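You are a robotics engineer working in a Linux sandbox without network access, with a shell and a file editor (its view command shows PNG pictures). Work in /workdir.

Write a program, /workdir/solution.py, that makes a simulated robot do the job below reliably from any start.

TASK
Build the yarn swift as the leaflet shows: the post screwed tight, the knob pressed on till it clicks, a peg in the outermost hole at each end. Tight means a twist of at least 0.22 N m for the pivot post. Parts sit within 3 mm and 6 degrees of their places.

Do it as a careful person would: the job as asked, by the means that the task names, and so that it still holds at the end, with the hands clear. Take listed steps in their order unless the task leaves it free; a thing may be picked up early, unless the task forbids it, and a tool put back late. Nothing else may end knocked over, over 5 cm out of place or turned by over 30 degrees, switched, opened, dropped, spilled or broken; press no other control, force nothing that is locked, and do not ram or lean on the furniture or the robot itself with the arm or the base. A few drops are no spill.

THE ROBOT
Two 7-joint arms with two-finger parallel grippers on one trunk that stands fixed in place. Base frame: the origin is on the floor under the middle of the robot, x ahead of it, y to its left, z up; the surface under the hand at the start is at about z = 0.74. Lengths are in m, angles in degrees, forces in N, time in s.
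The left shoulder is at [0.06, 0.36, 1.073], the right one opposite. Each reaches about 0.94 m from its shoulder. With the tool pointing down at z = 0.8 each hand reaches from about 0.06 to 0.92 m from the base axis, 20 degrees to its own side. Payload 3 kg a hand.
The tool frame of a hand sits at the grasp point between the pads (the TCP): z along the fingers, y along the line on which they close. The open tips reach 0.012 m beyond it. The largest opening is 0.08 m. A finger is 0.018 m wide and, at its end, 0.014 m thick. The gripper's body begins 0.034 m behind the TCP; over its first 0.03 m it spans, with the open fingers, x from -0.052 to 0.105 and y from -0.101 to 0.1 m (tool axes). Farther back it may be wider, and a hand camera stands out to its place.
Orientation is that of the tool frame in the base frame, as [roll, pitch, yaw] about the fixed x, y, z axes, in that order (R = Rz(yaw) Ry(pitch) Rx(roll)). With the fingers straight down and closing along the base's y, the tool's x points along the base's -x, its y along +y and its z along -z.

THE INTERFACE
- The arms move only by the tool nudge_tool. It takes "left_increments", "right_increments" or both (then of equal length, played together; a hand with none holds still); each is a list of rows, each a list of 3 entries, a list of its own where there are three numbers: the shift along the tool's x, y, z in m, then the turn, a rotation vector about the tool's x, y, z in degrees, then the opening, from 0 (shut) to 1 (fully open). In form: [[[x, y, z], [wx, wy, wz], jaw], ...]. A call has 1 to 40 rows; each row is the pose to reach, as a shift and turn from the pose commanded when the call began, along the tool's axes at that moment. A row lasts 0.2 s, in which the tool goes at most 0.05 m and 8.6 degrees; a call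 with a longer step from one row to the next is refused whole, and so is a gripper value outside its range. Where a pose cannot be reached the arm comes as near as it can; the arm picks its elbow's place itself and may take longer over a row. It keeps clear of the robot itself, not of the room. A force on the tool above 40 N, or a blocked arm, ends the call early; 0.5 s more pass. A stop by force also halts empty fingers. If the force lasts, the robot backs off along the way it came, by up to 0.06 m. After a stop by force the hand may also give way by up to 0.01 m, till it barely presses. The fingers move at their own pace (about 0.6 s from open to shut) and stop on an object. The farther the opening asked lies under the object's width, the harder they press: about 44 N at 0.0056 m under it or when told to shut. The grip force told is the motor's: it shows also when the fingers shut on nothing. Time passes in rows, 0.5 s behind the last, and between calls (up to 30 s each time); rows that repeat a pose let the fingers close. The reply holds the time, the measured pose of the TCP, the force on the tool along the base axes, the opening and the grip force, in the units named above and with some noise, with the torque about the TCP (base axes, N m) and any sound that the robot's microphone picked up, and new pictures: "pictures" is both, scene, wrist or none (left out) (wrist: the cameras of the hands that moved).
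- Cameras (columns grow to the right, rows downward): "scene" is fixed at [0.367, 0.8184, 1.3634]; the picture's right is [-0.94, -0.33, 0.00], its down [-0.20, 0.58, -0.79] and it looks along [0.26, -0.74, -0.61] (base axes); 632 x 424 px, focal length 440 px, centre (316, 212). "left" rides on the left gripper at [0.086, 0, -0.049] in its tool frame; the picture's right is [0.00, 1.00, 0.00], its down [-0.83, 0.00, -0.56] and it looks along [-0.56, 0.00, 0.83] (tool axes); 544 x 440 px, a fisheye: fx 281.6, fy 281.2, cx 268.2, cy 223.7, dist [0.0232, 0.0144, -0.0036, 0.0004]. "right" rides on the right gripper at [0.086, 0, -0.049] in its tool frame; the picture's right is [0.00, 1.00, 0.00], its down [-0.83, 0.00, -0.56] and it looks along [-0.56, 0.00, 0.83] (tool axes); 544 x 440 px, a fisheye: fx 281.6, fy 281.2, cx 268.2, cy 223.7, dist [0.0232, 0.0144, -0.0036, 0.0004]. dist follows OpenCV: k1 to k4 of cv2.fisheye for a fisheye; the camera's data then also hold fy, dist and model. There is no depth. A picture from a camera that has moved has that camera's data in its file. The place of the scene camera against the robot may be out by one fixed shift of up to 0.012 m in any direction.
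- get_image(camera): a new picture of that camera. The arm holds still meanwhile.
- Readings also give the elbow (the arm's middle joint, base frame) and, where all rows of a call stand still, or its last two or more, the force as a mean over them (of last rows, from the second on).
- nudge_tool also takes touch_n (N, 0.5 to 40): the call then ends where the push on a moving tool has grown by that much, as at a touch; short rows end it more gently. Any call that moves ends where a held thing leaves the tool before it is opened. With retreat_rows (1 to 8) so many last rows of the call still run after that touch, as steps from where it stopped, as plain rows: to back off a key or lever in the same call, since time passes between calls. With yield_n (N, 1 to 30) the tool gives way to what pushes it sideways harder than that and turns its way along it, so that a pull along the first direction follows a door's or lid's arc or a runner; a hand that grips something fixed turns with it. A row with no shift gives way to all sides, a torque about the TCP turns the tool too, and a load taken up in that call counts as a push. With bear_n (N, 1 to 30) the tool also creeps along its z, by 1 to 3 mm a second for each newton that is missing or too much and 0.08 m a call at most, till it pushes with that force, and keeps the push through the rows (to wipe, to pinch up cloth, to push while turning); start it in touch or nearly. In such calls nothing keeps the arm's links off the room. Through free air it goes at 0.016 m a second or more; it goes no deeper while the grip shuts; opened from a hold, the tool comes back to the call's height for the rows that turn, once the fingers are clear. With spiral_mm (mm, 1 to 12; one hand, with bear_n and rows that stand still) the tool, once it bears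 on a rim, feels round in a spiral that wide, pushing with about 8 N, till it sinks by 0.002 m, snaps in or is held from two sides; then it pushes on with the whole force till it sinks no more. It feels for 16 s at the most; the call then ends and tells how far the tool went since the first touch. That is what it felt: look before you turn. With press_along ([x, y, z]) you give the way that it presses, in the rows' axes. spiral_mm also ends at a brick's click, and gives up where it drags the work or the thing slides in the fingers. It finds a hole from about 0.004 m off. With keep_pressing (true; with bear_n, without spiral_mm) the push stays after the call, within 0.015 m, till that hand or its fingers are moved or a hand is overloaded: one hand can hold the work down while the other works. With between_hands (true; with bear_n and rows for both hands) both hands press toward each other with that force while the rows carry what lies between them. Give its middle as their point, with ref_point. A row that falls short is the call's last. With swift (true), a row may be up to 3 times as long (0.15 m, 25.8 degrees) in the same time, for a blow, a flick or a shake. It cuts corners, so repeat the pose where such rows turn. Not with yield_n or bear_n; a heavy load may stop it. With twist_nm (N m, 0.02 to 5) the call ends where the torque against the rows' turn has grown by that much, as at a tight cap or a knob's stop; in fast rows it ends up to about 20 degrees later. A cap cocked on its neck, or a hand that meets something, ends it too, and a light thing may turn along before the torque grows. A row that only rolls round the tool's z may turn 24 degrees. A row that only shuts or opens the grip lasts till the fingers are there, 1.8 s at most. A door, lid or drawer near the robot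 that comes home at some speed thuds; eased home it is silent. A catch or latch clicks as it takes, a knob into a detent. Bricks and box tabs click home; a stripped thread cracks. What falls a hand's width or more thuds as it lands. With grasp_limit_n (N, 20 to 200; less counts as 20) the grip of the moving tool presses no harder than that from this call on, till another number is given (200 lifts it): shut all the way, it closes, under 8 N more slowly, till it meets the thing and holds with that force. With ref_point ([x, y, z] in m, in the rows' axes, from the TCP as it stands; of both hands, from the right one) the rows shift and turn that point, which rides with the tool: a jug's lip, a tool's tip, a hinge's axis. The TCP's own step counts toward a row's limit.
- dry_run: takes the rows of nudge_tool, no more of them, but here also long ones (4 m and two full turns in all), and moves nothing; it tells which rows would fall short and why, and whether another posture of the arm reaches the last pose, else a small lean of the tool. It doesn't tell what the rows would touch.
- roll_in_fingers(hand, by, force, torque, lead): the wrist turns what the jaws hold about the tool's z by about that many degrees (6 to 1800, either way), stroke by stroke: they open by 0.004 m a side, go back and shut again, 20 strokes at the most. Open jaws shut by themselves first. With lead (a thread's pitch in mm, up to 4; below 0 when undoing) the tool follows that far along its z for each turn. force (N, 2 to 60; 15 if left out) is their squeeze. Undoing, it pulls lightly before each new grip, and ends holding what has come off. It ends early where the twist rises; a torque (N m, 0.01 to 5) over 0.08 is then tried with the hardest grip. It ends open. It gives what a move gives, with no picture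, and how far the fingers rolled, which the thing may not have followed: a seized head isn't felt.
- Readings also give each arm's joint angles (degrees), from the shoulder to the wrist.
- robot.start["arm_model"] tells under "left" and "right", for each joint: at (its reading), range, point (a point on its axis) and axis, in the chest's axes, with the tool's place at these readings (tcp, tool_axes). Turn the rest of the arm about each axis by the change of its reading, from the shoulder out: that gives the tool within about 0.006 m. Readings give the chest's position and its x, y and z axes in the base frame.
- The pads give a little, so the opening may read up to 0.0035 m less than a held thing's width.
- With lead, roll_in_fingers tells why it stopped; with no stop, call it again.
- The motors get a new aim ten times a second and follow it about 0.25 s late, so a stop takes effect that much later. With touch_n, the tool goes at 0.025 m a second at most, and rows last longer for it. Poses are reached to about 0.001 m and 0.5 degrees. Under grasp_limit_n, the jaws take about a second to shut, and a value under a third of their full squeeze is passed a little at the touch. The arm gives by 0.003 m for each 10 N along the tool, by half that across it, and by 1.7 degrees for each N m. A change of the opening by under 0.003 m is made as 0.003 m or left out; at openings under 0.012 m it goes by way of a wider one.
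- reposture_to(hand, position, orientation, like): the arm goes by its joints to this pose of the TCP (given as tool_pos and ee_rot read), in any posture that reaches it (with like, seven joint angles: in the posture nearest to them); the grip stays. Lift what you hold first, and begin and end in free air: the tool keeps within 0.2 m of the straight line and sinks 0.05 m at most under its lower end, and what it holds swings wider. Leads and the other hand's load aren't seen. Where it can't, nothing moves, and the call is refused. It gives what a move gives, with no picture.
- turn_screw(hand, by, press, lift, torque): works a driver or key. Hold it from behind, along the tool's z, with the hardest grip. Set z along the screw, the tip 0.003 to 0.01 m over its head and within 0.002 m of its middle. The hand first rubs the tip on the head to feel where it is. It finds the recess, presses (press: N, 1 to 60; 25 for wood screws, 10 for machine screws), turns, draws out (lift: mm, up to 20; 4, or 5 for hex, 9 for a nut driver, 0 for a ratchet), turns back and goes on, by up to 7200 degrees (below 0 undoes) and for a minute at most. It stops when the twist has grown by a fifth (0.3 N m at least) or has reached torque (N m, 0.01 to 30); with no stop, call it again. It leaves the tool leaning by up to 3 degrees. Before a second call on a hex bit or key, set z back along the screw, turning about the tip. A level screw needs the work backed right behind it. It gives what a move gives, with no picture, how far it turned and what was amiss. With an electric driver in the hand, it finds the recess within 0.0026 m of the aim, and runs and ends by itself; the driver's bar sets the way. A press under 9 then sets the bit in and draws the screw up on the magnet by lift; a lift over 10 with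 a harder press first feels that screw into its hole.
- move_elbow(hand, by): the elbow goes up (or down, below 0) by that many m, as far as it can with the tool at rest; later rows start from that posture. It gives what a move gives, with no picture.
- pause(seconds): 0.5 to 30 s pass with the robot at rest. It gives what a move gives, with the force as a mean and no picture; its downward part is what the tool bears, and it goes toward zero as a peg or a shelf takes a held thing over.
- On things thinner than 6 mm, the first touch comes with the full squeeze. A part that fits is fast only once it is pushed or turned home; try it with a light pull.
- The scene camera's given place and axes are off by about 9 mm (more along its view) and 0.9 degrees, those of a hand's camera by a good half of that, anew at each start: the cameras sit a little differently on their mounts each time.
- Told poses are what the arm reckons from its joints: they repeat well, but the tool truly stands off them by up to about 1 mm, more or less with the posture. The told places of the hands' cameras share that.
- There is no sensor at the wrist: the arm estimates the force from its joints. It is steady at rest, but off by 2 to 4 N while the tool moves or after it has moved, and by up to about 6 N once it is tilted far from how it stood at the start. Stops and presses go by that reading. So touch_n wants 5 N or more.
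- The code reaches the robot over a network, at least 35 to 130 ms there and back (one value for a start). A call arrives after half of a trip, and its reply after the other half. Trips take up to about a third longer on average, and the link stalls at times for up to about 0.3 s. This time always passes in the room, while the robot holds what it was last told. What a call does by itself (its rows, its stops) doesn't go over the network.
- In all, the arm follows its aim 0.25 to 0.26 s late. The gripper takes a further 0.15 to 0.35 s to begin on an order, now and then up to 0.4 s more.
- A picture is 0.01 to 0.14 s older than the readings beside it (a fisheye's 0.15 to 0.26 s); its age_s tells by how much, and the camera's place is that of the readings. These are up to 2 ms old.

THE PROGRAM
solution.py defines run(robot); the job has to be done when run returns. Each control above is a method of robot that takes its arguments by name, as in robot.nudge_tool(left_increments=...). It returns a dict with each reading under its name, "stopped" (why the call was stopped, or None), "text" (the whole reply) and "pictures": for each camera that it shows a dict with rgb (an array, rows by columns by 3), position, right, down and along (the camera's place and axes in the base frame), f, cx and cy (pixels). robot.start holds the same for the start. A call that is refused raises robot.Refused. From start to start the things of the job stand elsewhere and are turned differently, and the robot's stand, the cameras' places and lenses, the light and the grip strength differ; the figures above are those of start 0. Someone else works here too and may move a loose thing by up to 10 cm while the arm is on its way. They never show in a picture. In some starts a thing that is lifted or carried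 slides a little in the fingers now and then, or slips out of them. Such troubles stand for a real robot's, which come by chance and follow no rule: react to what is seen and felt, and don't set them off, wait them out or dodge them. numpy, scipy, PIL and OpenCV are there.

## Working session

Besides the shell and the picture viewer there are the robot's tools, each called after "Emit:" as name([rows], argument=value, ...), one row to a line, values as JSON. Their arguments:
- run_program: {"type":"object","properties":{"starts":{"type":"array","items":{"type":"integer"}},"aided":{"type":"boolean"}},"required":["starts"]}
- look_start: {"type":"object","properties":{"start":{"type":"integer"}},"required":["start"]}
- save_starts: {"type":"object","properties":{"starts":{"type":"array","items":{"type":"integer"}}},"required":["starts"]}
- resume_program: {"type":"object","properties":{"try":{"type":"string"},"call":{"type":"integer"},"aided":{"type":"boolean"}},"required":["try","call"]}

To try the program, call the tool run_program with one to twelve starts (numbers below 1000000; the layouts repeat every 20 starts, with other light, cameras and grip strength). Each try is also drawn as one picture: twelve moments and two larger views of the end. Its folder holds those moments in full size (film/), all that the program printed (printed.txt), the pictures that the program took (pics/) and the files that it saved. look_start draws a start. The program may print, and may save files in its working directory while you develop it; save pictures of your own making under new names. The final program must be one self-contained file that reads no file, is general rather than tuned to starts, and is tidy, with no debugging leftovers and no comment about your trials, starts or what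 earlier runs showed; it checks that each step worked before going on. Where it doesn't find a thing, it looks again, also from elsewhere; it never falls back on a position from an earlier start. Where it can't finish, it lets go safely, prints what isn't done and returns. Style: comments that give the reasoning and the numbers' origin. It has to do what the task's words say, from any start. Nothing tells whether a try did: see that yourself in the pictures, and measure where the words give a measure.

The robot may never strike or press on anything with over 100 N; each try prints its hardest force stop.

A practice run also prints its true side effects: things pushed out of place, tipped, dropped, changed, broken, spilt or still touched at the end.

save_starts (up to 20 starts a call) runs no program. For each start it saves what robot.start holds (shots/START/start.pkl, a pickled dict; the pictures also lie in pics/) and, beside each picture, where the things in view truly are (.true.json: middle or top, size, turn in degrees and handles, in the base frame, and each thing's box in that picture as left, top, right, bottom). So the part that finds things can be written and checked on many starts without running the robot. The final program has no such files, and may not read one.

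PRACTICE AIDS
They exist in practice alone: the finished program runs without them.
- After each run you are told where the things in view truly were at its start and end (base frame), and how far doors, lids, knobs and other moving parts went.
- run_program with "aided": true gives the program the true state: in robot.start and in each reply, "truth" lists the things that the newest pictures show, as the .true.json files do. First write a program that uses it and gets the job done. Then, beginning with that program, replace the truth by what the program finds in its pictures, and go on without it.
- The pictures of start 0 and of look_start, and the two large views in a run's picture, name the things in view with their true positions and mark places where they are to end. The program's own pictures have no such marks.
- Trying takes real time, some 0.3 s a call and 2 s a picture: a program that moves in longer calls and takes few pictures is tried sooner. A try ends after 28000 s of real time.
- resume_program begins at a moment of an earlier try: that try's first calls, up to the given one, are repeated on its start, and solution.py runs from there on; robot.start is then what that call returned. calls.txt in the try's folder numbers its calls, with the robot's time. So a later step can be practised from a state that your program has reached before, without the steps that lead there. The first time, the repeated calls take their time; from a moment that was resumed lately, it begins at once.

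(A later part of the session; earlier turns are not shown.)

View /workdir/v/m0.png

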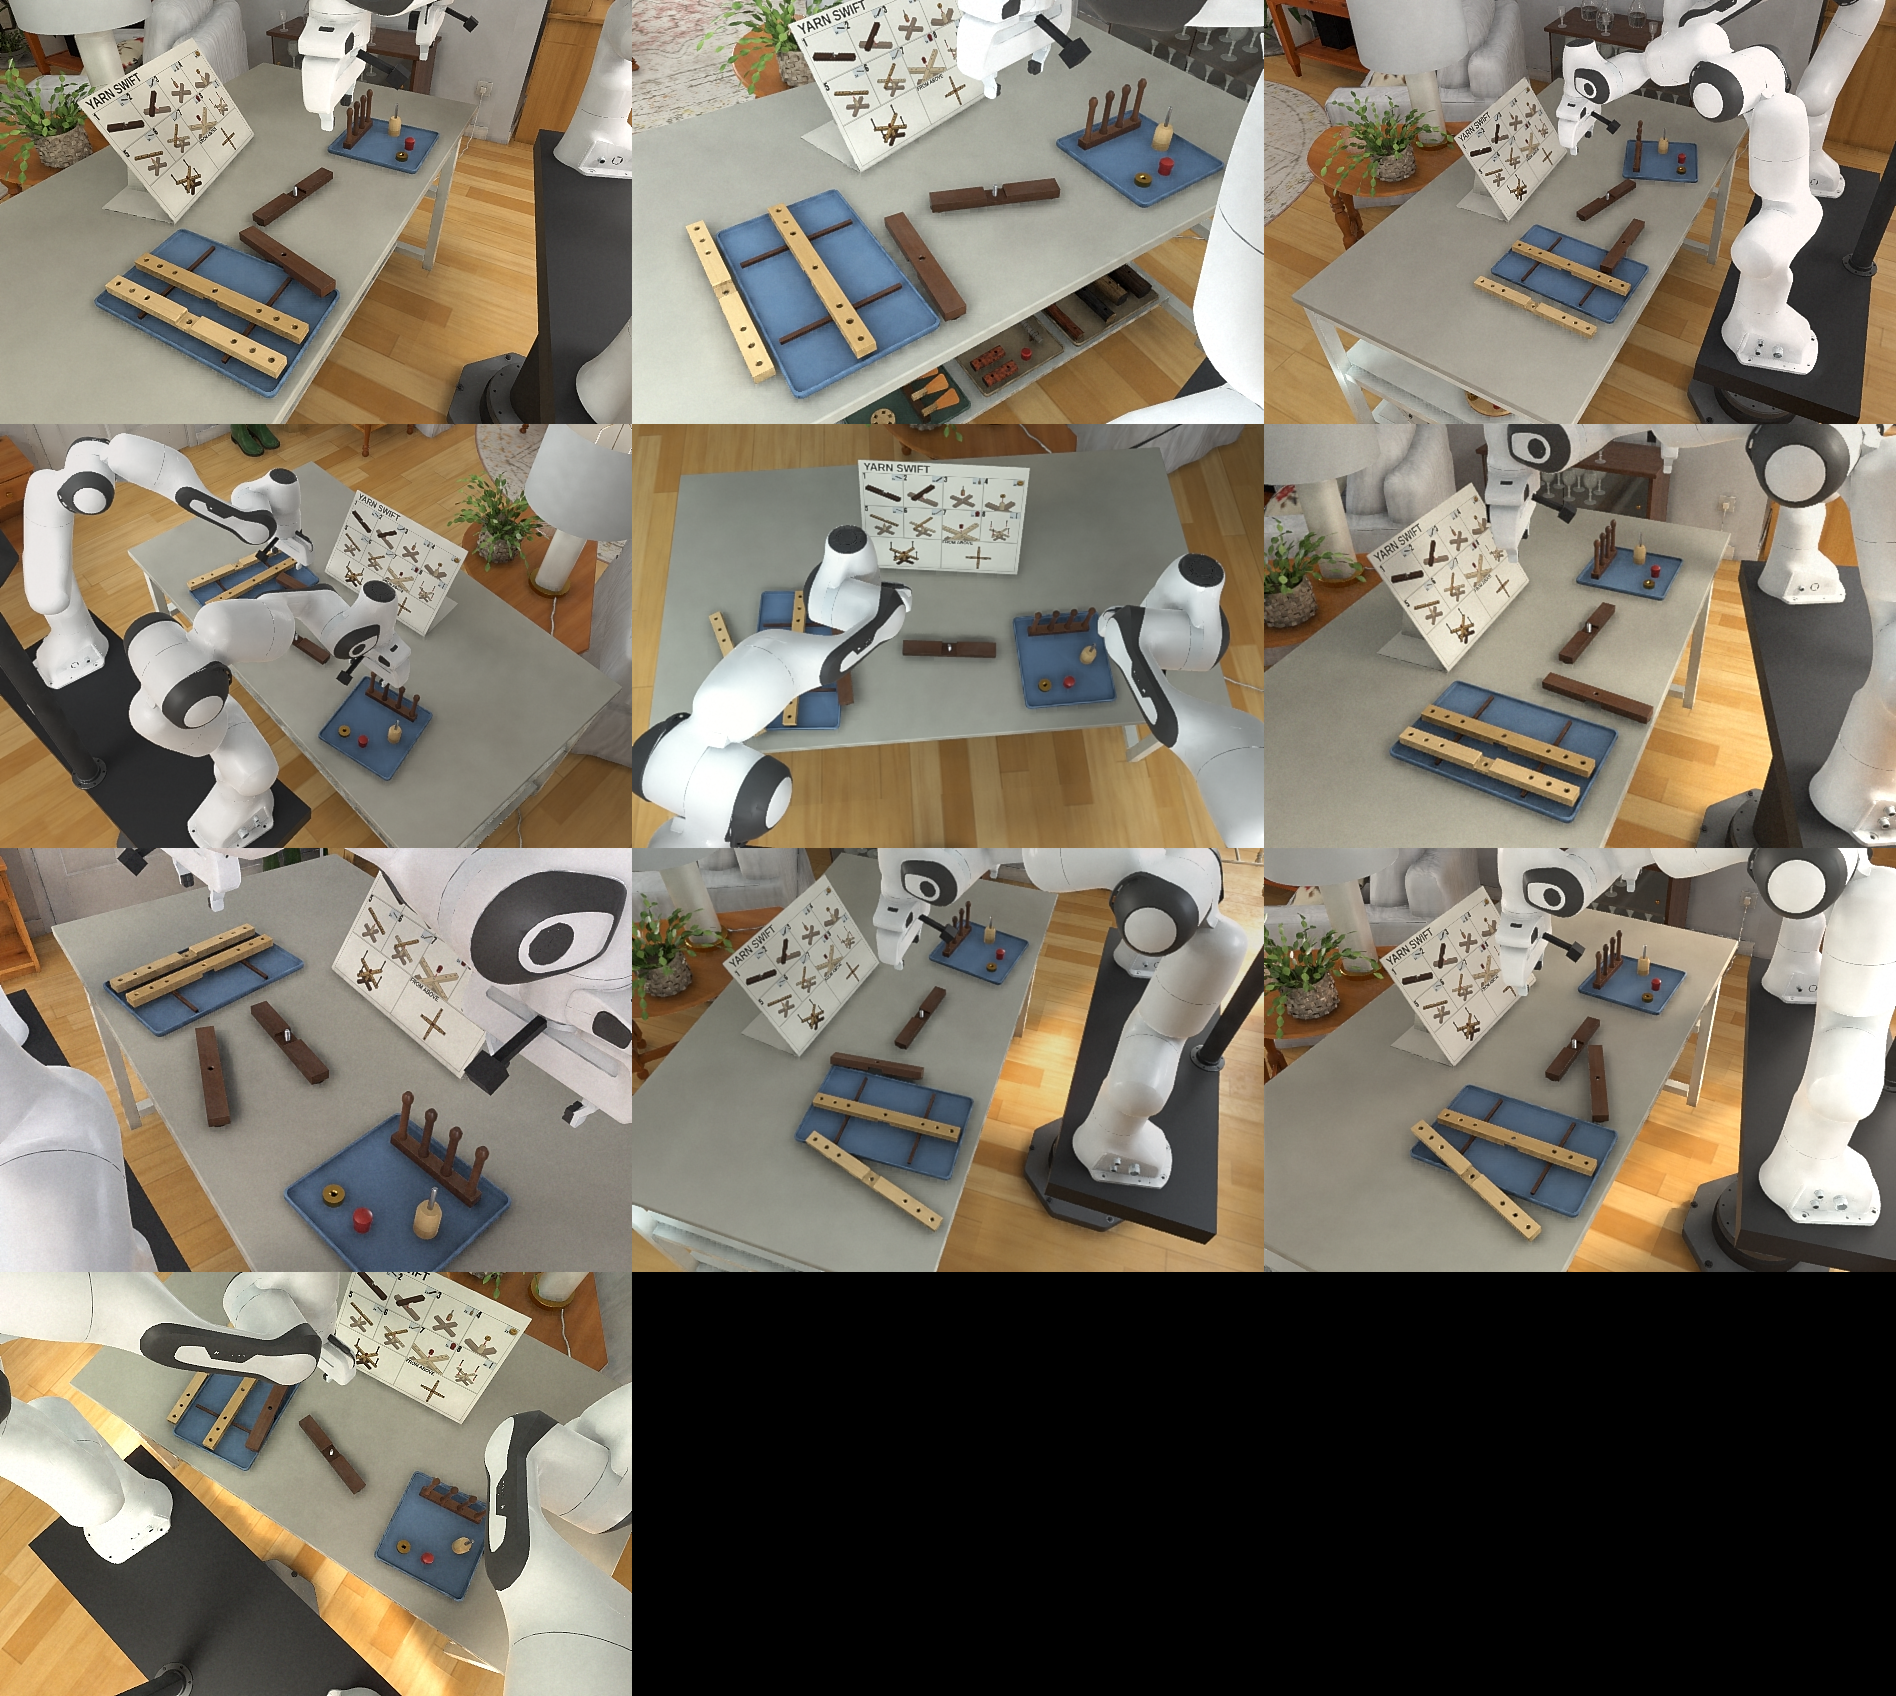

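View /workdir/v/m1.png

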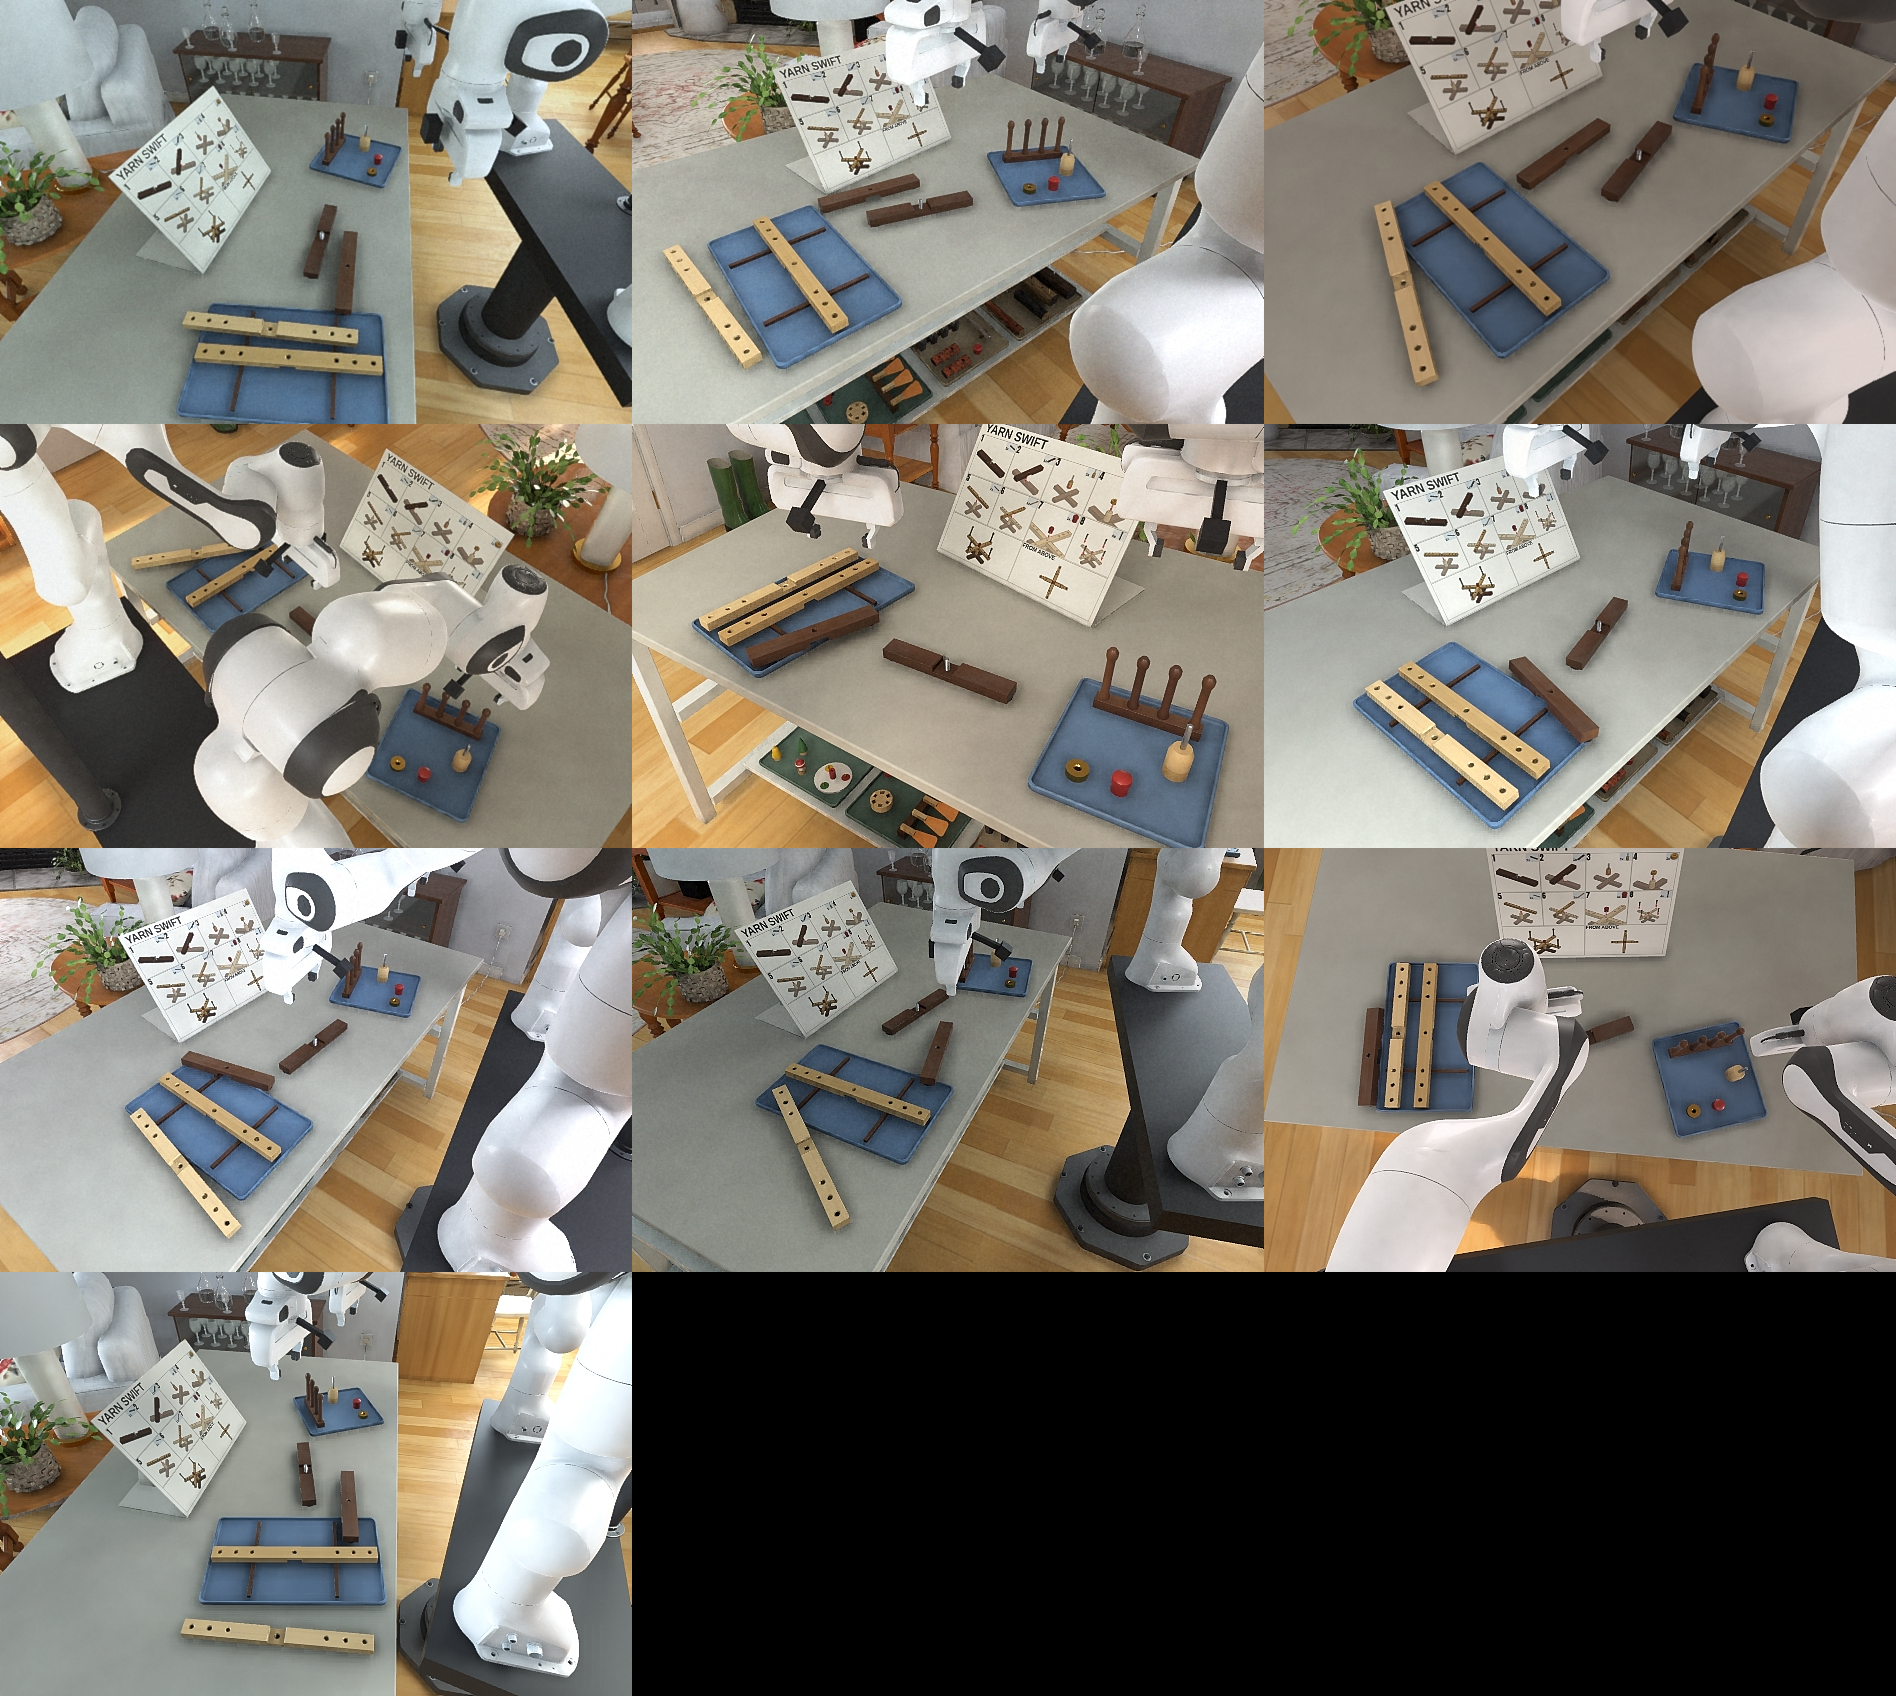

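```bash
cd /workdir; mkdir -p dev; cat > dev/lib0.py <<'EOF'
import numpy as np, cv2, pickle
from scipy.spatial.transform import Rotation as Rot
np.set_printoptions(precision=4, suppress=True)
DOWN = np.diag([-1.0, 1.0, -1.0])
def rz(a): return Rot.from_euler('z', a, degrees=True).as_matrix()
def ry(a): return Rot.from_euler('y', a, degrees=True).as_matrix()
def rx(a): return Rot.from_euler('x', a, degrees=True).as_matrix()
def down(yaw): return rz(yaw) @ DOWN
class Bot:
    def __init__(s, robot):
        s.r = robot; s.last = dict(robot.start); s.jaw = {h: min(1, robot.start[h+'_opening']/0.08) for h in ('left','right')}
        s.n = 0; s.log = []
    def upd(s, rep):
        s.last.update(rep); s.rep = rep; return rep
    def pose(s, h):
        return np.array(s.last[h+'_tool_pos'], float), Rot.from_euler('xyz', s.last[h+'_ee_rot'], degrees=True).as_matrix()
    def rows(s, h, p, R, jaw=None, step=0.04, turn=7.5, hold=1):
        p0, R0 = s.pose(h)
        if p is None: p = p0
        if R is None: R = R0
        if jaw is not None: s.jaw[h] = jaw
        d = R0.T @ (np.array(p) - p0); w = Rot.from_matrix(R0.T @ R).as_rotvec(degrees=True)
        n = max(1, int(np.ceil(max(np.linalg.norm(d)/step, np.linalg.norm(w)/turn))))
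        rows = [[(d*k/n).tolist(), (w*k/n).tolist(), s.jaw[h]] for k in range(1, n+1)]
        return rows + [rows[-1]]*hold
    def go(s, h, p=None, R=None, jaw=None, step=0.04, turn=7.5, hold=1, **kw):
        rows = s.rows(h, p, R, jaw, step, turn, hold)
        if len(rows) > 40:
            s.upd(s.r.nudge_tool(**{h+'_increments': rows[:30]}, **kw))
            if s.rep['stopped']: return s.rep
            return s.go(h, p, R, jaw, step, turn, hold, **kw)
        rep = s.upd(s.r.nudge_tool(**{h+'_increments': rows}, **kw))
        if rep['stopped']: print('STOP', rep['stopped'])
        return rep
    def snap(s, cam, name=None):
        rep = s.upd(s.r.get_image(camera=cam))
        pic = rep['pictures'][cam]
        s.log.append(dict(name=name, cam=cam, pic=pic, truth=rep.get('truth'), state={k:v for k,v in s.last.items() if k not in ('pictures','truth','text','arm_model')}))
        return pic
    def save(s):
        pickle.dump(s.log, open('log.pkl','wb'))
CAM = np.array([0.086,0,-0.049]); CAM_ALONG = np.array([-0.5617,0,0.8273])
def look_pose(target, dist, yaw, elev):
    """camera looks at target from dist, its axis elev degrees below the horizontal"""
    R = rz(yaw) @ ry(elev-55.8) @ DOWN
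    c = np.array(target) - dist * (R @ CAM_ALONG)
    return c - R @ CAM, R
def things(truth, name):
    if isinstance(truth, dict): truth = truth['things']
    return [t for t in truth if t['name']==name]
EOF
cat > dev/e1.py <<'EOF'
def run(robot):
    b = Bot(robot)
    print(robot.start['truth'])
    L = np.array([0.919,0.003,0.873])
    p,R = look_pose(L+[0,0,0.02], 0.30, 0, 30)
    print(p); b.go('left', p, R); print(b.rep['text']); b.snap('left','leaf')
    for dz,dx in ((0.075,0.04),(0.0,0.0),(-0.06,-0.035)):
        for dy in (0.13,0.045,-0.045,-0.13):
            p,R = look_pose(L+[dx,dy,dz], 0.165, 0, 32)
            b.go('left', p, R); b.snap('left','leaf')
    print(b.rep['text'])
    b.save()
EOF
cat dev/lib0.py dev/e1.py > solution.py; grep -h leaflet -r shots/2/pics/*.true.json | python3 -c "
import sys,json
for l in sys.stdin:
    for t in json.loads(l)['things']:
        if 'leaf' in t['name']: print(t)"
```

```text
{'name': 'yarn swift leaflet', 'centre': [0.919, 0.003, 0.873], 'size': [0.42, 0.193, 0.265], 'yaw': -90.0, 'tilt': 0, 'foot_top_z': [0.74, 1.005], 'box': [51, 251, 352, 441]}
{'name': 'yarn swift leaflet', 'centre': [0.919, 0.003, 0.873], 'size': [0.42, 0.193, 0.265], 'yaw': -90.0, 'tilt': 0, 'foot_top_z': [0.74, 1.005], 'box': [333, 278, 552, 425]}
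{'name': 'yarn swift leaflet', 'centre': [0.919, 0.003, 0.873], 'size': [0.42, 0.193, 0.265], 'yaw': -90.0, 'tilt': 0, 'foot_top_z': [0.74, 1.005], 'box': [190, 77, 303, 222]}
```

Emit:
run_program(starts=[2], aided=true)

```text
start 2: the program ran to its end; ended at 16 s after 26 calls; force stops 0; side effects: none; picture: runs/003_start2/film.png
truly, at the start (base frame, m): studded foot bar middle [0.583, 0.006, 0.758], turned -111.0 degrees; cross foot middle [0.458, 0.194, 0.759], turned -93.0 degrees; bearing collar middle [0.414, -0.24, 0.751], turned -74.0 degrees; notched arm middle [0.592, 0.493, 0.749], turned -6.0 degrees; notched arm middle [0.562, 0.337, 0.762], turned -6.0 degrees; yarn peg middle [0.556, -0.191, 0.803], turned -74.0 degrees; yarn peg middle [0.569, -0.234, 0.803], turned -74.0 degrees; yarn peg middle [0.581, -0.277, 0.803], turned -74.0 degrees; yarn peg middle [0.594, -0.321, 0.803], turned -74.0 degrees; pivot post middle [0.51, -0.337, 0.792], turned -74.0 degrees; axle knob middle [0.431, -0.298, 0.76], turned -74.0 degrees; blue peg tray middle [0.498, -0.278, 0.751], turned -74.0 degrees; blue arm tray middle [0.562, 0.333, 0.746], turned -96.0 degrees; yarn swift leaflet middle [0.919, 0.003, 0.873], turned -90.0 degrees
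truly, at the end (base frame, m): studded foot bar middle [0.583, 0.006, 0.758], turned -111.0 degrees; cross foot middle [0.458, 0.194, 0.759], turned -93.0 degrees; bearing collar middle [0.414, -0.24, 0.751], turned -74.0 degrees; notched arm middle [0.592, 0.493, 0.749], turned -6.0 degrees; notched arm middle [0.562, 0.337, 0.762], turned -6.0 degrees; yarn peg middle [0.556, -0.191, 0.803], turned -74.0 degrees; yarn peg middle [0.569, -0.234, 0.803], turned -74.0 degrees; yarn peg middle [0.581, -0.277, 0.803], turned -74.0 degrees; yarn peg middle [0.594, -0.321, 0.803], turned -74.0 degrees; pivot post middle [0.51, -0.337, 0.792], turned -74.0 degrees; axle knob middle [0.431, -0.298, 0.76], turned -74.0 degrees; yarn swift leaflet middle [0.919, 0.003, 0.873], turned -90.0 degrees; blue peg tray middle [0.498, -0.278, 0.751], turned -74.0 degrees
: 'bearing collar', 'centre': [0.414, -0.24, 0.751], 'size': [0.032, 0.032, 0.012], 'yaw': -74.0, 'tilt': 0, 'foot_top_z': [0.745, 0.757]}, {'name': 'notched arm', 'centre': [0.592, 0.493, 0.749], 'size': [0.36, 0.03, 0.018], 'yaw': -6.0, 'tilt': 0, 'foot_top_z': [0.74, 0.758]}, {'name': 'notched arm', 'centre': [0.562, 0.337, 0.762], 'size': [0.36, 0.03, 0.018], 'yaw': -6.0, 'tilt': 180, 'foot_top_z': [0.753, 0.771]}, {'name': 'yarn peg', 'centre': [0.556, -0.191, 0.803], 'size': [0.018, 0.018, 0.112], 'yaw': -74.0, 'tilt': 0, 'foot_top_z': [0.747, 0.859]}, {'name': 'yarn peg', 'centre': [0.569, -0.234, 0.803], 'size': [0.018, 0.018, 0.112], 'yaw': -74.0, 'tilt': 0, 'foot_top_z': [0.747, 0.859]}, {'name': 'yarn peg', 'centre': [0.581, -0.277, 0.803], 'size': [0.018, 0.018, 0.112], 'yaw': -74.0, 'tilt': 0, 'foot_top_z': [0.747, 0.859]}, {'name': 'yarn peg', 'centre': [0.594, -0.321, 0.803], 'size': [0.018, 0.018, 0.112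], 'yaw': -74.0, 'tilt': 0, 'foot_top_z': [0.747, 0.859]}, {'name': 'pivot post', 'centre': [0.51, -0.337, 0.792], 'size': [0.034, 0.034, 0.094], 'yaw': -74.0, 'tilt': 0, 'foot_top_z': [0.745, 0.839]}, {'name': 'axle knob', 'centre': [0.431, -0.298, 0.76], 'size': [0.028, 0.028, 0.031], 'yaw': -74.0, 'tilt': 0, 'foot_top_z': [0.745, 0.776]}, {'name': 'blue peg tray', 'centre': [0.498, -0.278, 0.751], 'size': [0.23, 0.25, 0.023], 'yaw': -74.0, 'tilt': 0, 'foot_top_z': [0.74, 0.763]}, {'name': 'blue arm tray', 'centre': [0.562, 0.333, 0.746], 'size': [0.23, 0.38, 0.013], 'yaw': -96.0, 'tilt': 0, 'foot_top_z': [0.74, 0.753]}, {'name': 'yarn swift leaflet', 'centre': [0.919, 0.003, 0.873], 'size': [0.42, 0.193, 0.265], 'yaw': -90.0, 'tilt': 0, 'foot_top_z': [0.74, 1.005]}]
[0.758  0.003  1.0364]
t: 1.8
left_tool_pos: [0.7579, 0.0032, 1.0365]
left_ee_rot: [179.7, 25.6, 179.8]
left_ft_force: [0.2, -0.5, 0.0]
left_wrist_torque: [0.04, -0.05, 0.2]
left_opening: 0.08
left_grip_force: 0.0
left_joint angles: [28.5, 33.7, 0.3, 82.6, -18.4, 42.5, 39.9]
left_elbow: [0.274, 0.2431, 1.2901]
right_tool_pos: [0.5112, -0.3748, 1.0227]
right_ee_rot: [180.0, 0.0, -180.0]
right_ft_force: [0.0, 0.6, 0.8]
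right_wrist_torque: [-0.08, -0.05, -0.04]
right_opening: 0.08
right_grip_force: 0.0
right_joint angles: [-2.1, -13.0, 0.2, 140.7, 0.1, 52.3, -1.9]
right_elbow: [0.0688, -0.3599, 1.3991]
left joints allow a turn about the tool's z of: [260.0, -110.0]
chest position: [-0.0002, -0.0, 1.0731]
chest axes: [[1.0, -0.0001, 0.0], [0.0001, 1.0, 0.0], [0.0, 0.0, 1.0]]
taken
```

```bash
cd /workdir; ls -R runs/003_start2 | head -60; cat runs/003_start2/calls.txt | head; cat > dev/mont.py <<'EOF'
import sys
from PIL import Image
def mont(ims, out, cols=3, scale=1.0):
    ims=[Image.open(i) if isinstance(i,str) else Image.fromarray(i) for i in ims]
    ims=[i.convert('RGB').resize((int(i.width*scale),int(i.height*scale)),Image.BICUBIC) for i in ims]
    w=max(i.width for i in ims);h=max(i.height for i in ims)
    rows=(len(ims)+cols-1)//cols
    m=Image.new('RGB',(w*min(cols,len(ims)),h*rows))
    for k,i in enumerate(ims): m.paste(i,((k%cols)*w,(k//cols)*h))
    m.save(out)
if __name__=='__main__':
    mont(sys.argv[4:],sys.argv[1],int(sys.argv[2]),float(sys.argv[3]))
EOF
python3 - <<'EOF'
import pickle,sys,numpy as np
sys.path.insert(0,'dev')
from mont import mont
log=pickle.load(open('runs/003_start2/log.pkl','rb'))
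mont([np.rot90(l['pic']['rgb'],2) for l in log[1:]],'v/a.png',4,1.0)
EOF
```

```text
runs/003_start2:
calls.txt
film
film.png
log.pkl
pics
printed.txt
solution.py

runs/003_start2/film:
00_0s.png
01_0s.png
02_5s.png
03_5s.png
04_5s.png
05_11s.png
06_11s.png
07_16s.png
08_16s.png
09_16s.png
10_16s.png
11_16s.png

runs/003_start2/pics:
000_left.json
000_left.png
000_right.json
000_right.png
000_scene.json
000_scene.png
002_left.json
002_left.png
004_left.json
004_left.png
006_left.json
006_left.png
009_left.json
009_left.png
011_left.json
011_left.png
013_left.json
013_left.png
015_left.json
015_left.png
017_left.json
017_left.png
020_left.json
020_left.png
022_left.json
022_left.png
024_left.json
024_left.png
026_left.json
026_left.png
029_left.json
029_left.png
1 1.8 s nudge_tool
2 1.8 s get_image
3 3.8 s nudge_tool
4 3.8 s get_image
5 4.6 s nudge_tool
6 4.6 s get_image
7 5.4 s nudge_tool
8 5.4 s get_image
9 6.2 s nudge_tool
10 6.2 s get_image
```

View /workdir/v/a.png

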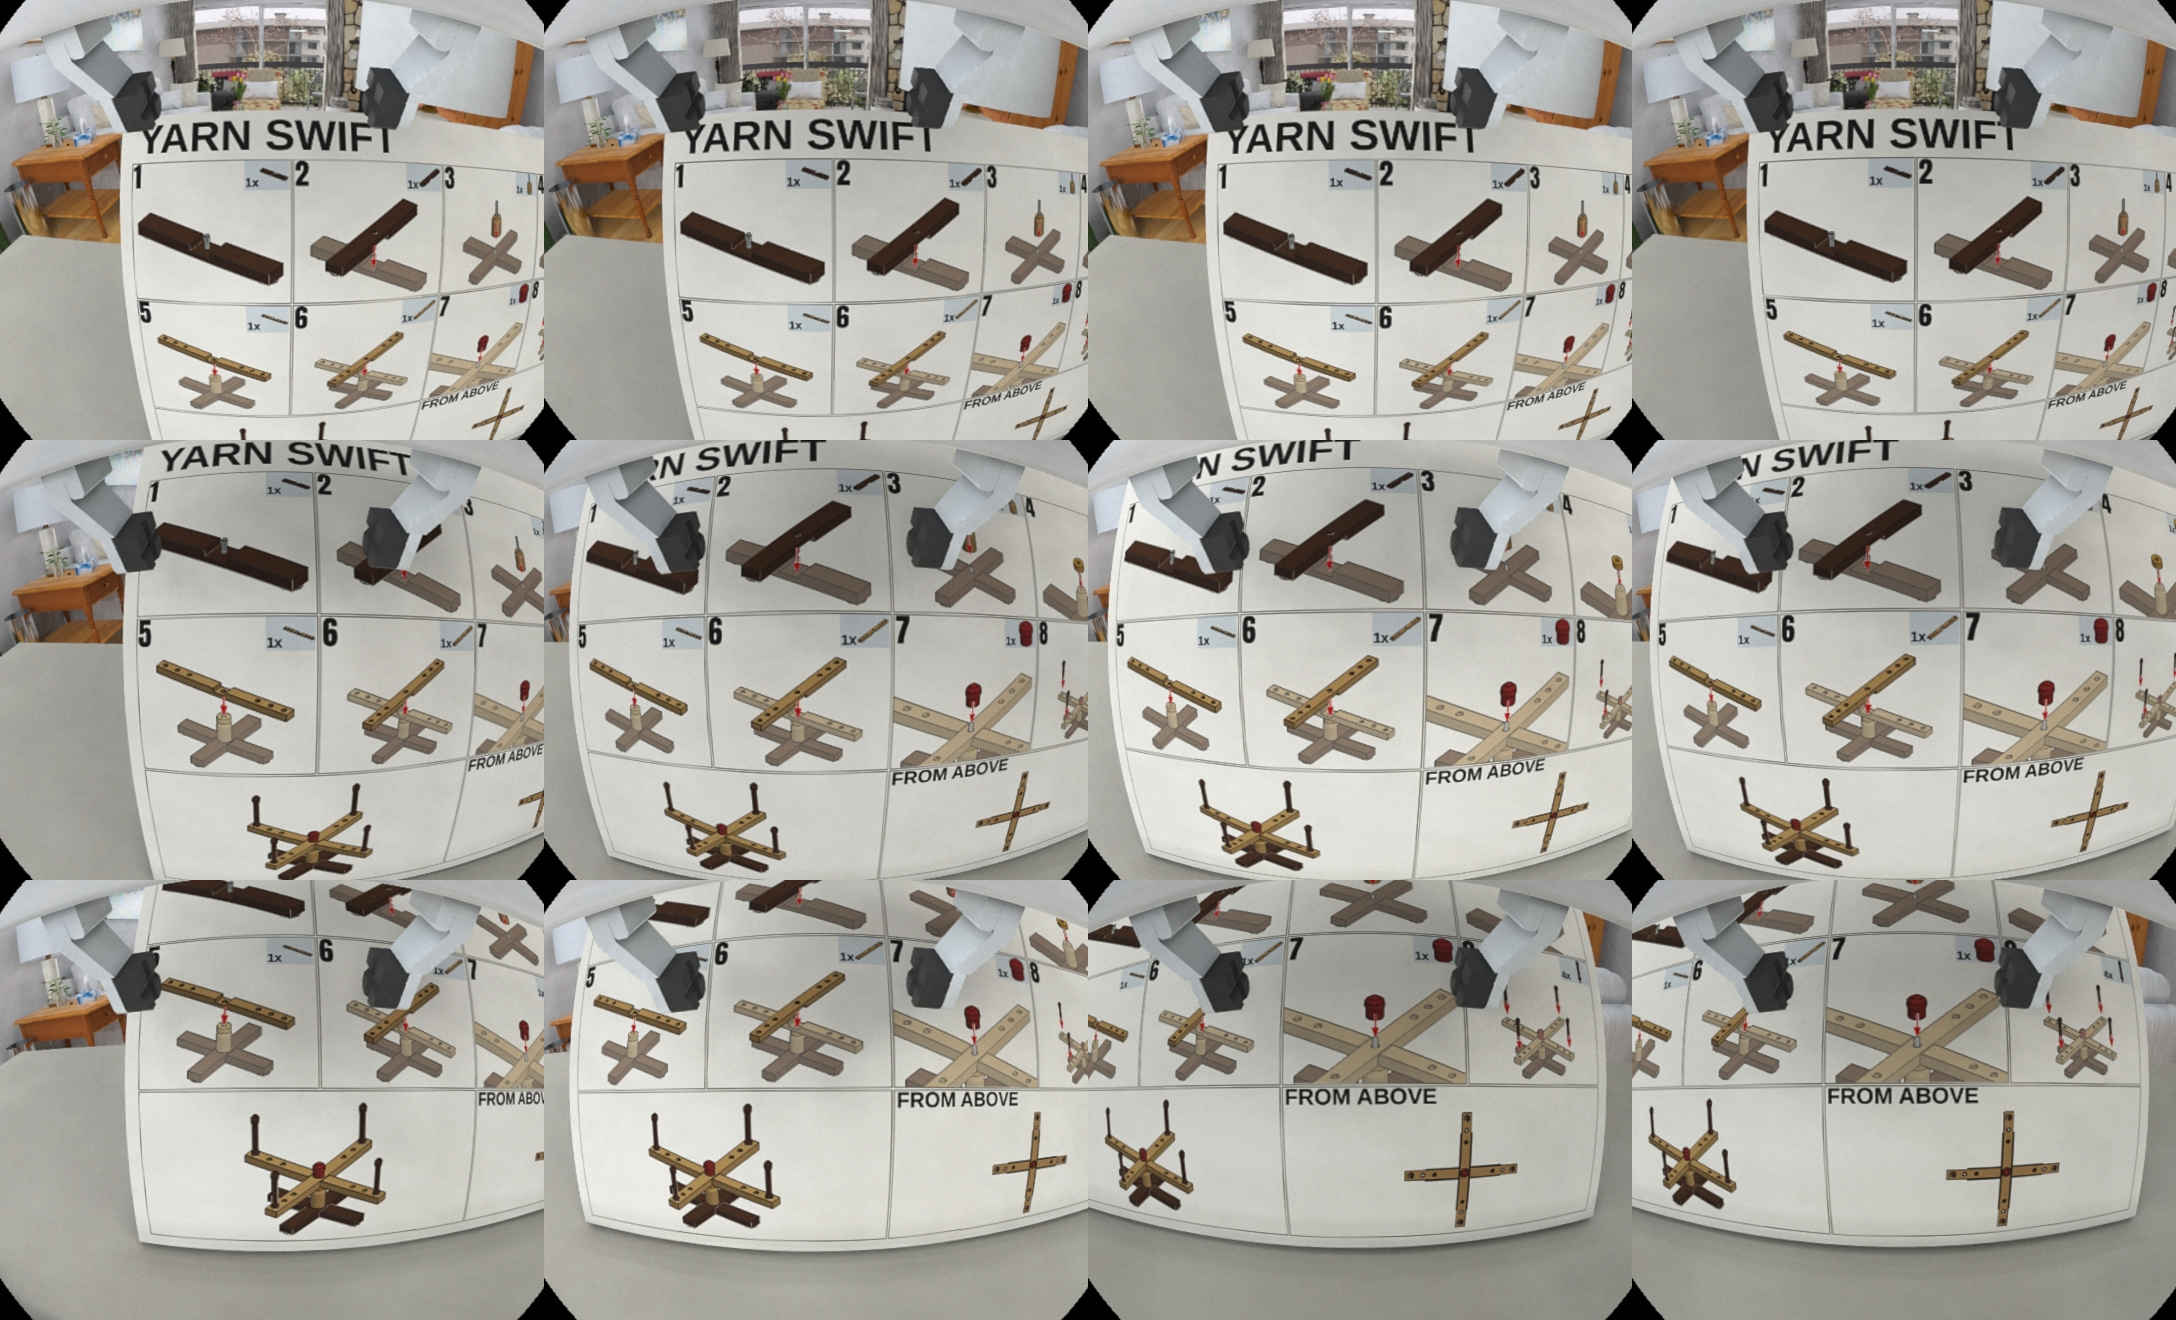

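```bash
cd /workdir; tail -30 runs/003_start2/printed.txt | cut -c1-300; cat runs/003_start2/calls.txt | tail -20;  python3 - <<'EOF'
import pickle,sys,numpy as np
log=pickle.load(open('runs/003_start2/log.pkl','rb'))
for l in log: print(l['state']['left_tool_pos'],l['state']['left_ee_rot'],l['state']['left_joint angles'], l['state']['stopped'])
EOF
cat > dev/e2.py <<'EOF'
def run(robot):
    b = Bot(robot)
    T = robot.start['truth']
    def view(h, name, tgt, dist, yaw, elev):
        p,R = look_pose(tgt, dist, yaw, elev)
        p0,_ = b.pose(h)
        b.go(h, [p0[0],p0[1],max(p0[2],0.92)], None)
        b.go(h, [p[0],p[1],max(p[2],0.92)], R)
        b.go(h, p, R, hold=2); b.snap(h,name)
        print(name, p, b.pose(h)[0], b.rep['stopped'])
    c = lambda n,k=0: np.array(things(T,n)[k]['centre'])
    view('right','knob', c('axle knob'), 0.125, 16, 60)
    view('right','knob', c('axle knob'), 0.14, 16, 35)
    view('right','collar', c('bearing collar'), 0.125, 16, 60)
    view('right','post', c('pivot post'), 0.17, 16, 45)
    view('right','post', c('pivot post'), 0.17, 16, 85)
    view('right','pegs', (c('yarn peg',1)+c('yarn peg',2))/2, 0.19, 16, 50)
    b.go('right', [0.45,-0.35,1.0], down(0))
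    view('left','stud', c('studded foot bar'), 0.125, -21, 56)
    view('left','stud', c('studded foot bar'), 0.125, 69-90, 40)
    view('left','stud', c('studded foot bar'), 0.125, 69, 56)
    view('left','cross', c('cross foot'), 0.125, -3, 56)
    view('left','cross', c('cross foot'), 0.17, -3, 35)
    view('left','arm', c('notched arm',0), 0.125, -6, 56)
    view('left','arm', c('notched arm',0), 0.125, -96, 56)
    view('left','arm', c('notched arm',1), 0.125, -6, 56)
    view('left','arm', c('notched arm',1), 0.15, -96, 40)
    view('left','arm', c('notched arm',1), 0.2, -96, 80)
    b.save()
EOF
cat dev/lib0.py dev/e2.py > solution.py
```

```text
[{'name': 'studded foot bar', 'centre': [0.583, 0.006, 0.758], 'size': [0.242, 0.036, 0.037], 'yaw': -111.0, 'tilt': 0, 'foot_top_z': [0.74, 0.777]}, {'name': 'cross foot', 'centre': [0.458, 0.194, 0.759], 'size': [0.242, 0.036, 0.023], 'yaw': -93.0, 'tilt': 4, 'foot_top_z': [0.74, 0.779]}, {'name':
[0.758  0.003  1.0364]
t: 1.8
left_tool_pos: [0.7579, 0.0032, 1.0365]
left_ee_rot: [179.7, 25.6, 179.8]
left_ft_force: [0.2, -0.5, 0.0]
left_wrist_torque: [0.04, -0.05, 0.2]
left_opening: 0.08
left_grip_force: 0.0
left_joint angles: [28.5, 33.7, 0.3, 82.6, -18.4, 42.5, 39.9]
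left_elbow: [0.274, 0.2431, 1.2901]
right_tool_pos: [0.5112, -0.3748, 1.0227]
right_ee_rot: [180.0, 0.0, -180.0]
right_ft_force: [0.0, 0.6, 0.8]
right_wrist_torque: [-0.08, -0.05, -0.04]
right_opening: 0.08
right_grip_force: 0.0
right_joint angles: [-2.1, -13.0, 0.2, 140.7, 0.1, 52.3, -1.9]
right_elbow: [0.0688, -0.3599, 1.3991]
left joints allow a turn about the tool's z of: [260.0, -110.0]
chest position: [-0.0002, -0.0, 1.0731]
chest axes: [[1.0, -0.0001, 0.0], [0.0001, 1.0, 0.0], [0.0, 0.0, 1.0]]
taken
7 5.4 s nudge_tool
8 5.4 s get_image
9 6.2 s nudge_tool
10 6.2 s get_image
11 7.7 s nudge_tool
12 7.8 s get_image
13 9.1 s nudge_tool
14 9.2 s get_image
15 9.9 s nudge_tool
16 10.0 s get_image
17 10.8 s nudge_tool
18 10.8 s get_image
19 12.5 s nudge_tool
20 12.6 s get_image
21 13.9 s nudge_tool
22 14.0 s get_image
23 15.6 s nudge_tool
24 15.7 s get_image
25 16.4 s nudge_tool
26 16.5 s get_image
[0.7579, 0.0032, 1.0365] [179.7, 25.6, 179.8] [28.5, 33.7, 0.3, 82.6, -18.4, 42.5, 39.9] None
[0.9, 0.1199, 1.0267] [-179.8, 24.2, -179.9] [16.8, 66.5, 1.6, 27.2, -9.2, 63.3, 19.6] None
[0.8994, 0.1183, 1.0256] [-179.8, 24.2, -179.9] [16.9, 66.5, 1.5, 27.3, -9.2, 63.3, 19.7] None
[0.8996, 0.1178, 1.0258] [-179.8, 24.2, -179.9] [17.3, 66.4, 0.2, 27.5, -7.9, 63.0, 19.5] None
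[0.8983, 0.115, 1.0257] [-179.8, 24.1, -179.9] [17.6, 66.6, 0.0, 27.1, -7.8, 63.4, 19.7] None
[0.8778, 0.1329, 0.9507] [-179.8, 24.2, -179.9] [15.5, 53.8, 1.4, 61.2, -11.2, 42.2, 22.9] None
[0.8775, 0.0475, 0.9504] [179.9, 23.5, -180.0] [22.2, 68.4, 0.5, 34.3, -11.2, 55.9, 26.9] None
[0.877, 0.0413, 0.9501] [180.0, 23.6, 180.0] [23.3, 72.2, -1.4, 27.3, -9.1, 58.9, 26.4] None
[0.8755, 0.0384, 0.9499] [180.0, 23.6, 180.0] [23.5, 72.4, -1.5, 27.1, -9.1, 59.0, 26.6] None
[0.8423, 0.1334, 0.8905] [179.9, 23.8, -179.9] [9.3, 51.2, 10.0, 75.2, -25.4, 33.1, 33.0] None
[0.843, 0.0476, 0.8909] [-180.0, 23.7, -179.9] [17.2, 58.3, 9.1, 61.7, -24.9, 40.3, 36.9] None
[0.841, -0.0344, 0.8897] [-179.9, 23.8, -179.9] [26.8, 77.6, 6.9, 26.1, -20.9, 56.3, 35.7] None
[0.8402, -0.0358, 0.8899] [-179.9, 23.8, -179.9] [27.0, 77.5, 6.6, 26.3, -20.7, 56.2, 35.8] None
```

Emit:
run_program(starts=[2], aided=true)

```text
start 2: the program ran to its end; ended at 84 s after 65 calls; force stops 0; side effects: none; picture: runs/004_start2/film.png
truly, at the start (base frame, m): studded foot bar middle [0.583, 0.006, 0.758], turned -111.0 degrees; cross foot middle [0.458, 0.194, 0.759], turned -93.0 degrees; bearing collar middle [0.414, -0.24, 0.751], turned -74.0 degrees; notched arm middle [0.592, 0.493, 0.749], turned -6.0 degrees; notched arm middle [0.562, 0.337, 0.762], turned -6.0 degrees; yarn peg middle [0.556, -0.191, 0.803], turned -74.0 degrees; yarn peg middle [0.569, -0.234, 0.803], turned -74.0 degrees; yarn peg middle [0.581, -0.277, 0.803], turned -74.0 degrees; yarn peg middle [0.594, -0.321, 0.803], turned -74.0 degrees; pivot post middle [0.51, -0.337, 0.792], turned -74.0 degrees; axle knob middle [0.431, -0.298, 0.76], turned -74.0 degrees; blue peg tray middle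 [0.498, -0.278, 0.751], turned -74.0 degrees; blue arm tray middle [0.562, 0.333, 0.746], turned -96.0 degrees; yarn swift leaflet middle [0.919, 0.003, 0.873], turned -90.0 degrees
truly, at the end (base frame, m): studded foot bar middle [0.583, 0.006, 0.758], turned -111.0 degrees; cross foot middle [0.458, 0.194, 0.759], turned -93.0 degrees; bearing collar middle [0.414, -0.24, 0.751], turned -74.0 degrees; notched arm middle [0.592, 0.493, 0.749], turned -6.0 degrees; notched arm middle [0.562, 0.337, 0.762], turned -6.0 degrees; yarn peg middle [0.556, -0.191, 0.803], turned -74.0 degrees; yarn peg middle [0.569, -0.234, 0.803], turned -74.0 degrees; yarn peg middle [0.581, -0.277, 0.803], turned -74.0 degrees; yarn peg middle [0.594, -0.321, 0.803], turned -74.0 degrees; pivot post middle [0.51, -0.337, 0.792], turned -74.0 degrees; axle knob middle [0.431, -0.298, 0.76], turned -74.0 degrees; blue arm tray middle [0.562, 0.333, 0.746], turned -96.0 degrees; blue peg tray middle [0.498, -0.278, 0.751], turned -74.0 degrees
knob [ 0.45   -0.2926  0.8131] [ 0.4501 -0.2922  0.813 ] None
knob [ 0.4148 -0.3026  0.8251] [ 0.4159 -0.3021  0.8249] None
collar [ 0.433  -0.2346  0.8041] [ 0.433  -0.2344  0.8045] None
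post [ 0.4845 -0.3443  0.8802] [ 0.4844 -0.3438  0.8803] None
post [ 0.545  -0.327   0.8766] [ 0.5452 -0.3276  0.8766] None
pegs [ 0.5447 -0.2642  0.9085] [ 0.5444 -0.2638  0.9084] None
stud [0.5979 0.0003 0.8124] [0.5988 0.0004 0.8127] None
stud [0.5834 0.0059 0.8147] [0.5826 0.006  0.8143] None
stud [0.5887 0.0209 0.8124] [0.588  0.021  0.8123] None
cross [0.474  0.1932 0.8134] [0.4738 0.1931 0.8131] None
cross [0.4166 0.1962 0.8413] [0.4168 0.1964 0.8417] None
arm [0.6079 0.4913 0.8034] [0.6073 0.4919 0.8035] None
arm [0.5903 0.4771 0.8034] [0.5897 0.4772 0.8038] None
arm [0.5779 0.3353 0.8164] [0.5782 0.335  0.8156] None
arm [0.564  0.3557 0.8347] [0.564  0.3555 0.8346] None
arm [0.5595 0.3134 0.879 ] [0.5597 0.3138 0.8793] None
```

```bash
cd /workdir; python3 - <<'EOF'
import pickle,sys,numpy as np
sys.path.insert(0,'dev')
from mont import mont
log=pickle.load(open('runs/004_start2/log.pkl','rb'))
mont([np.rot90(l['pic']['rgb'],2) for l in log[:6]],'v/a.png',3,1.2)
mont([np.rot90(l['pic']['rgb'],2) for l in log[6:]],'v/b.png',4,1.0)
EOF
```

```text
(no output)
```

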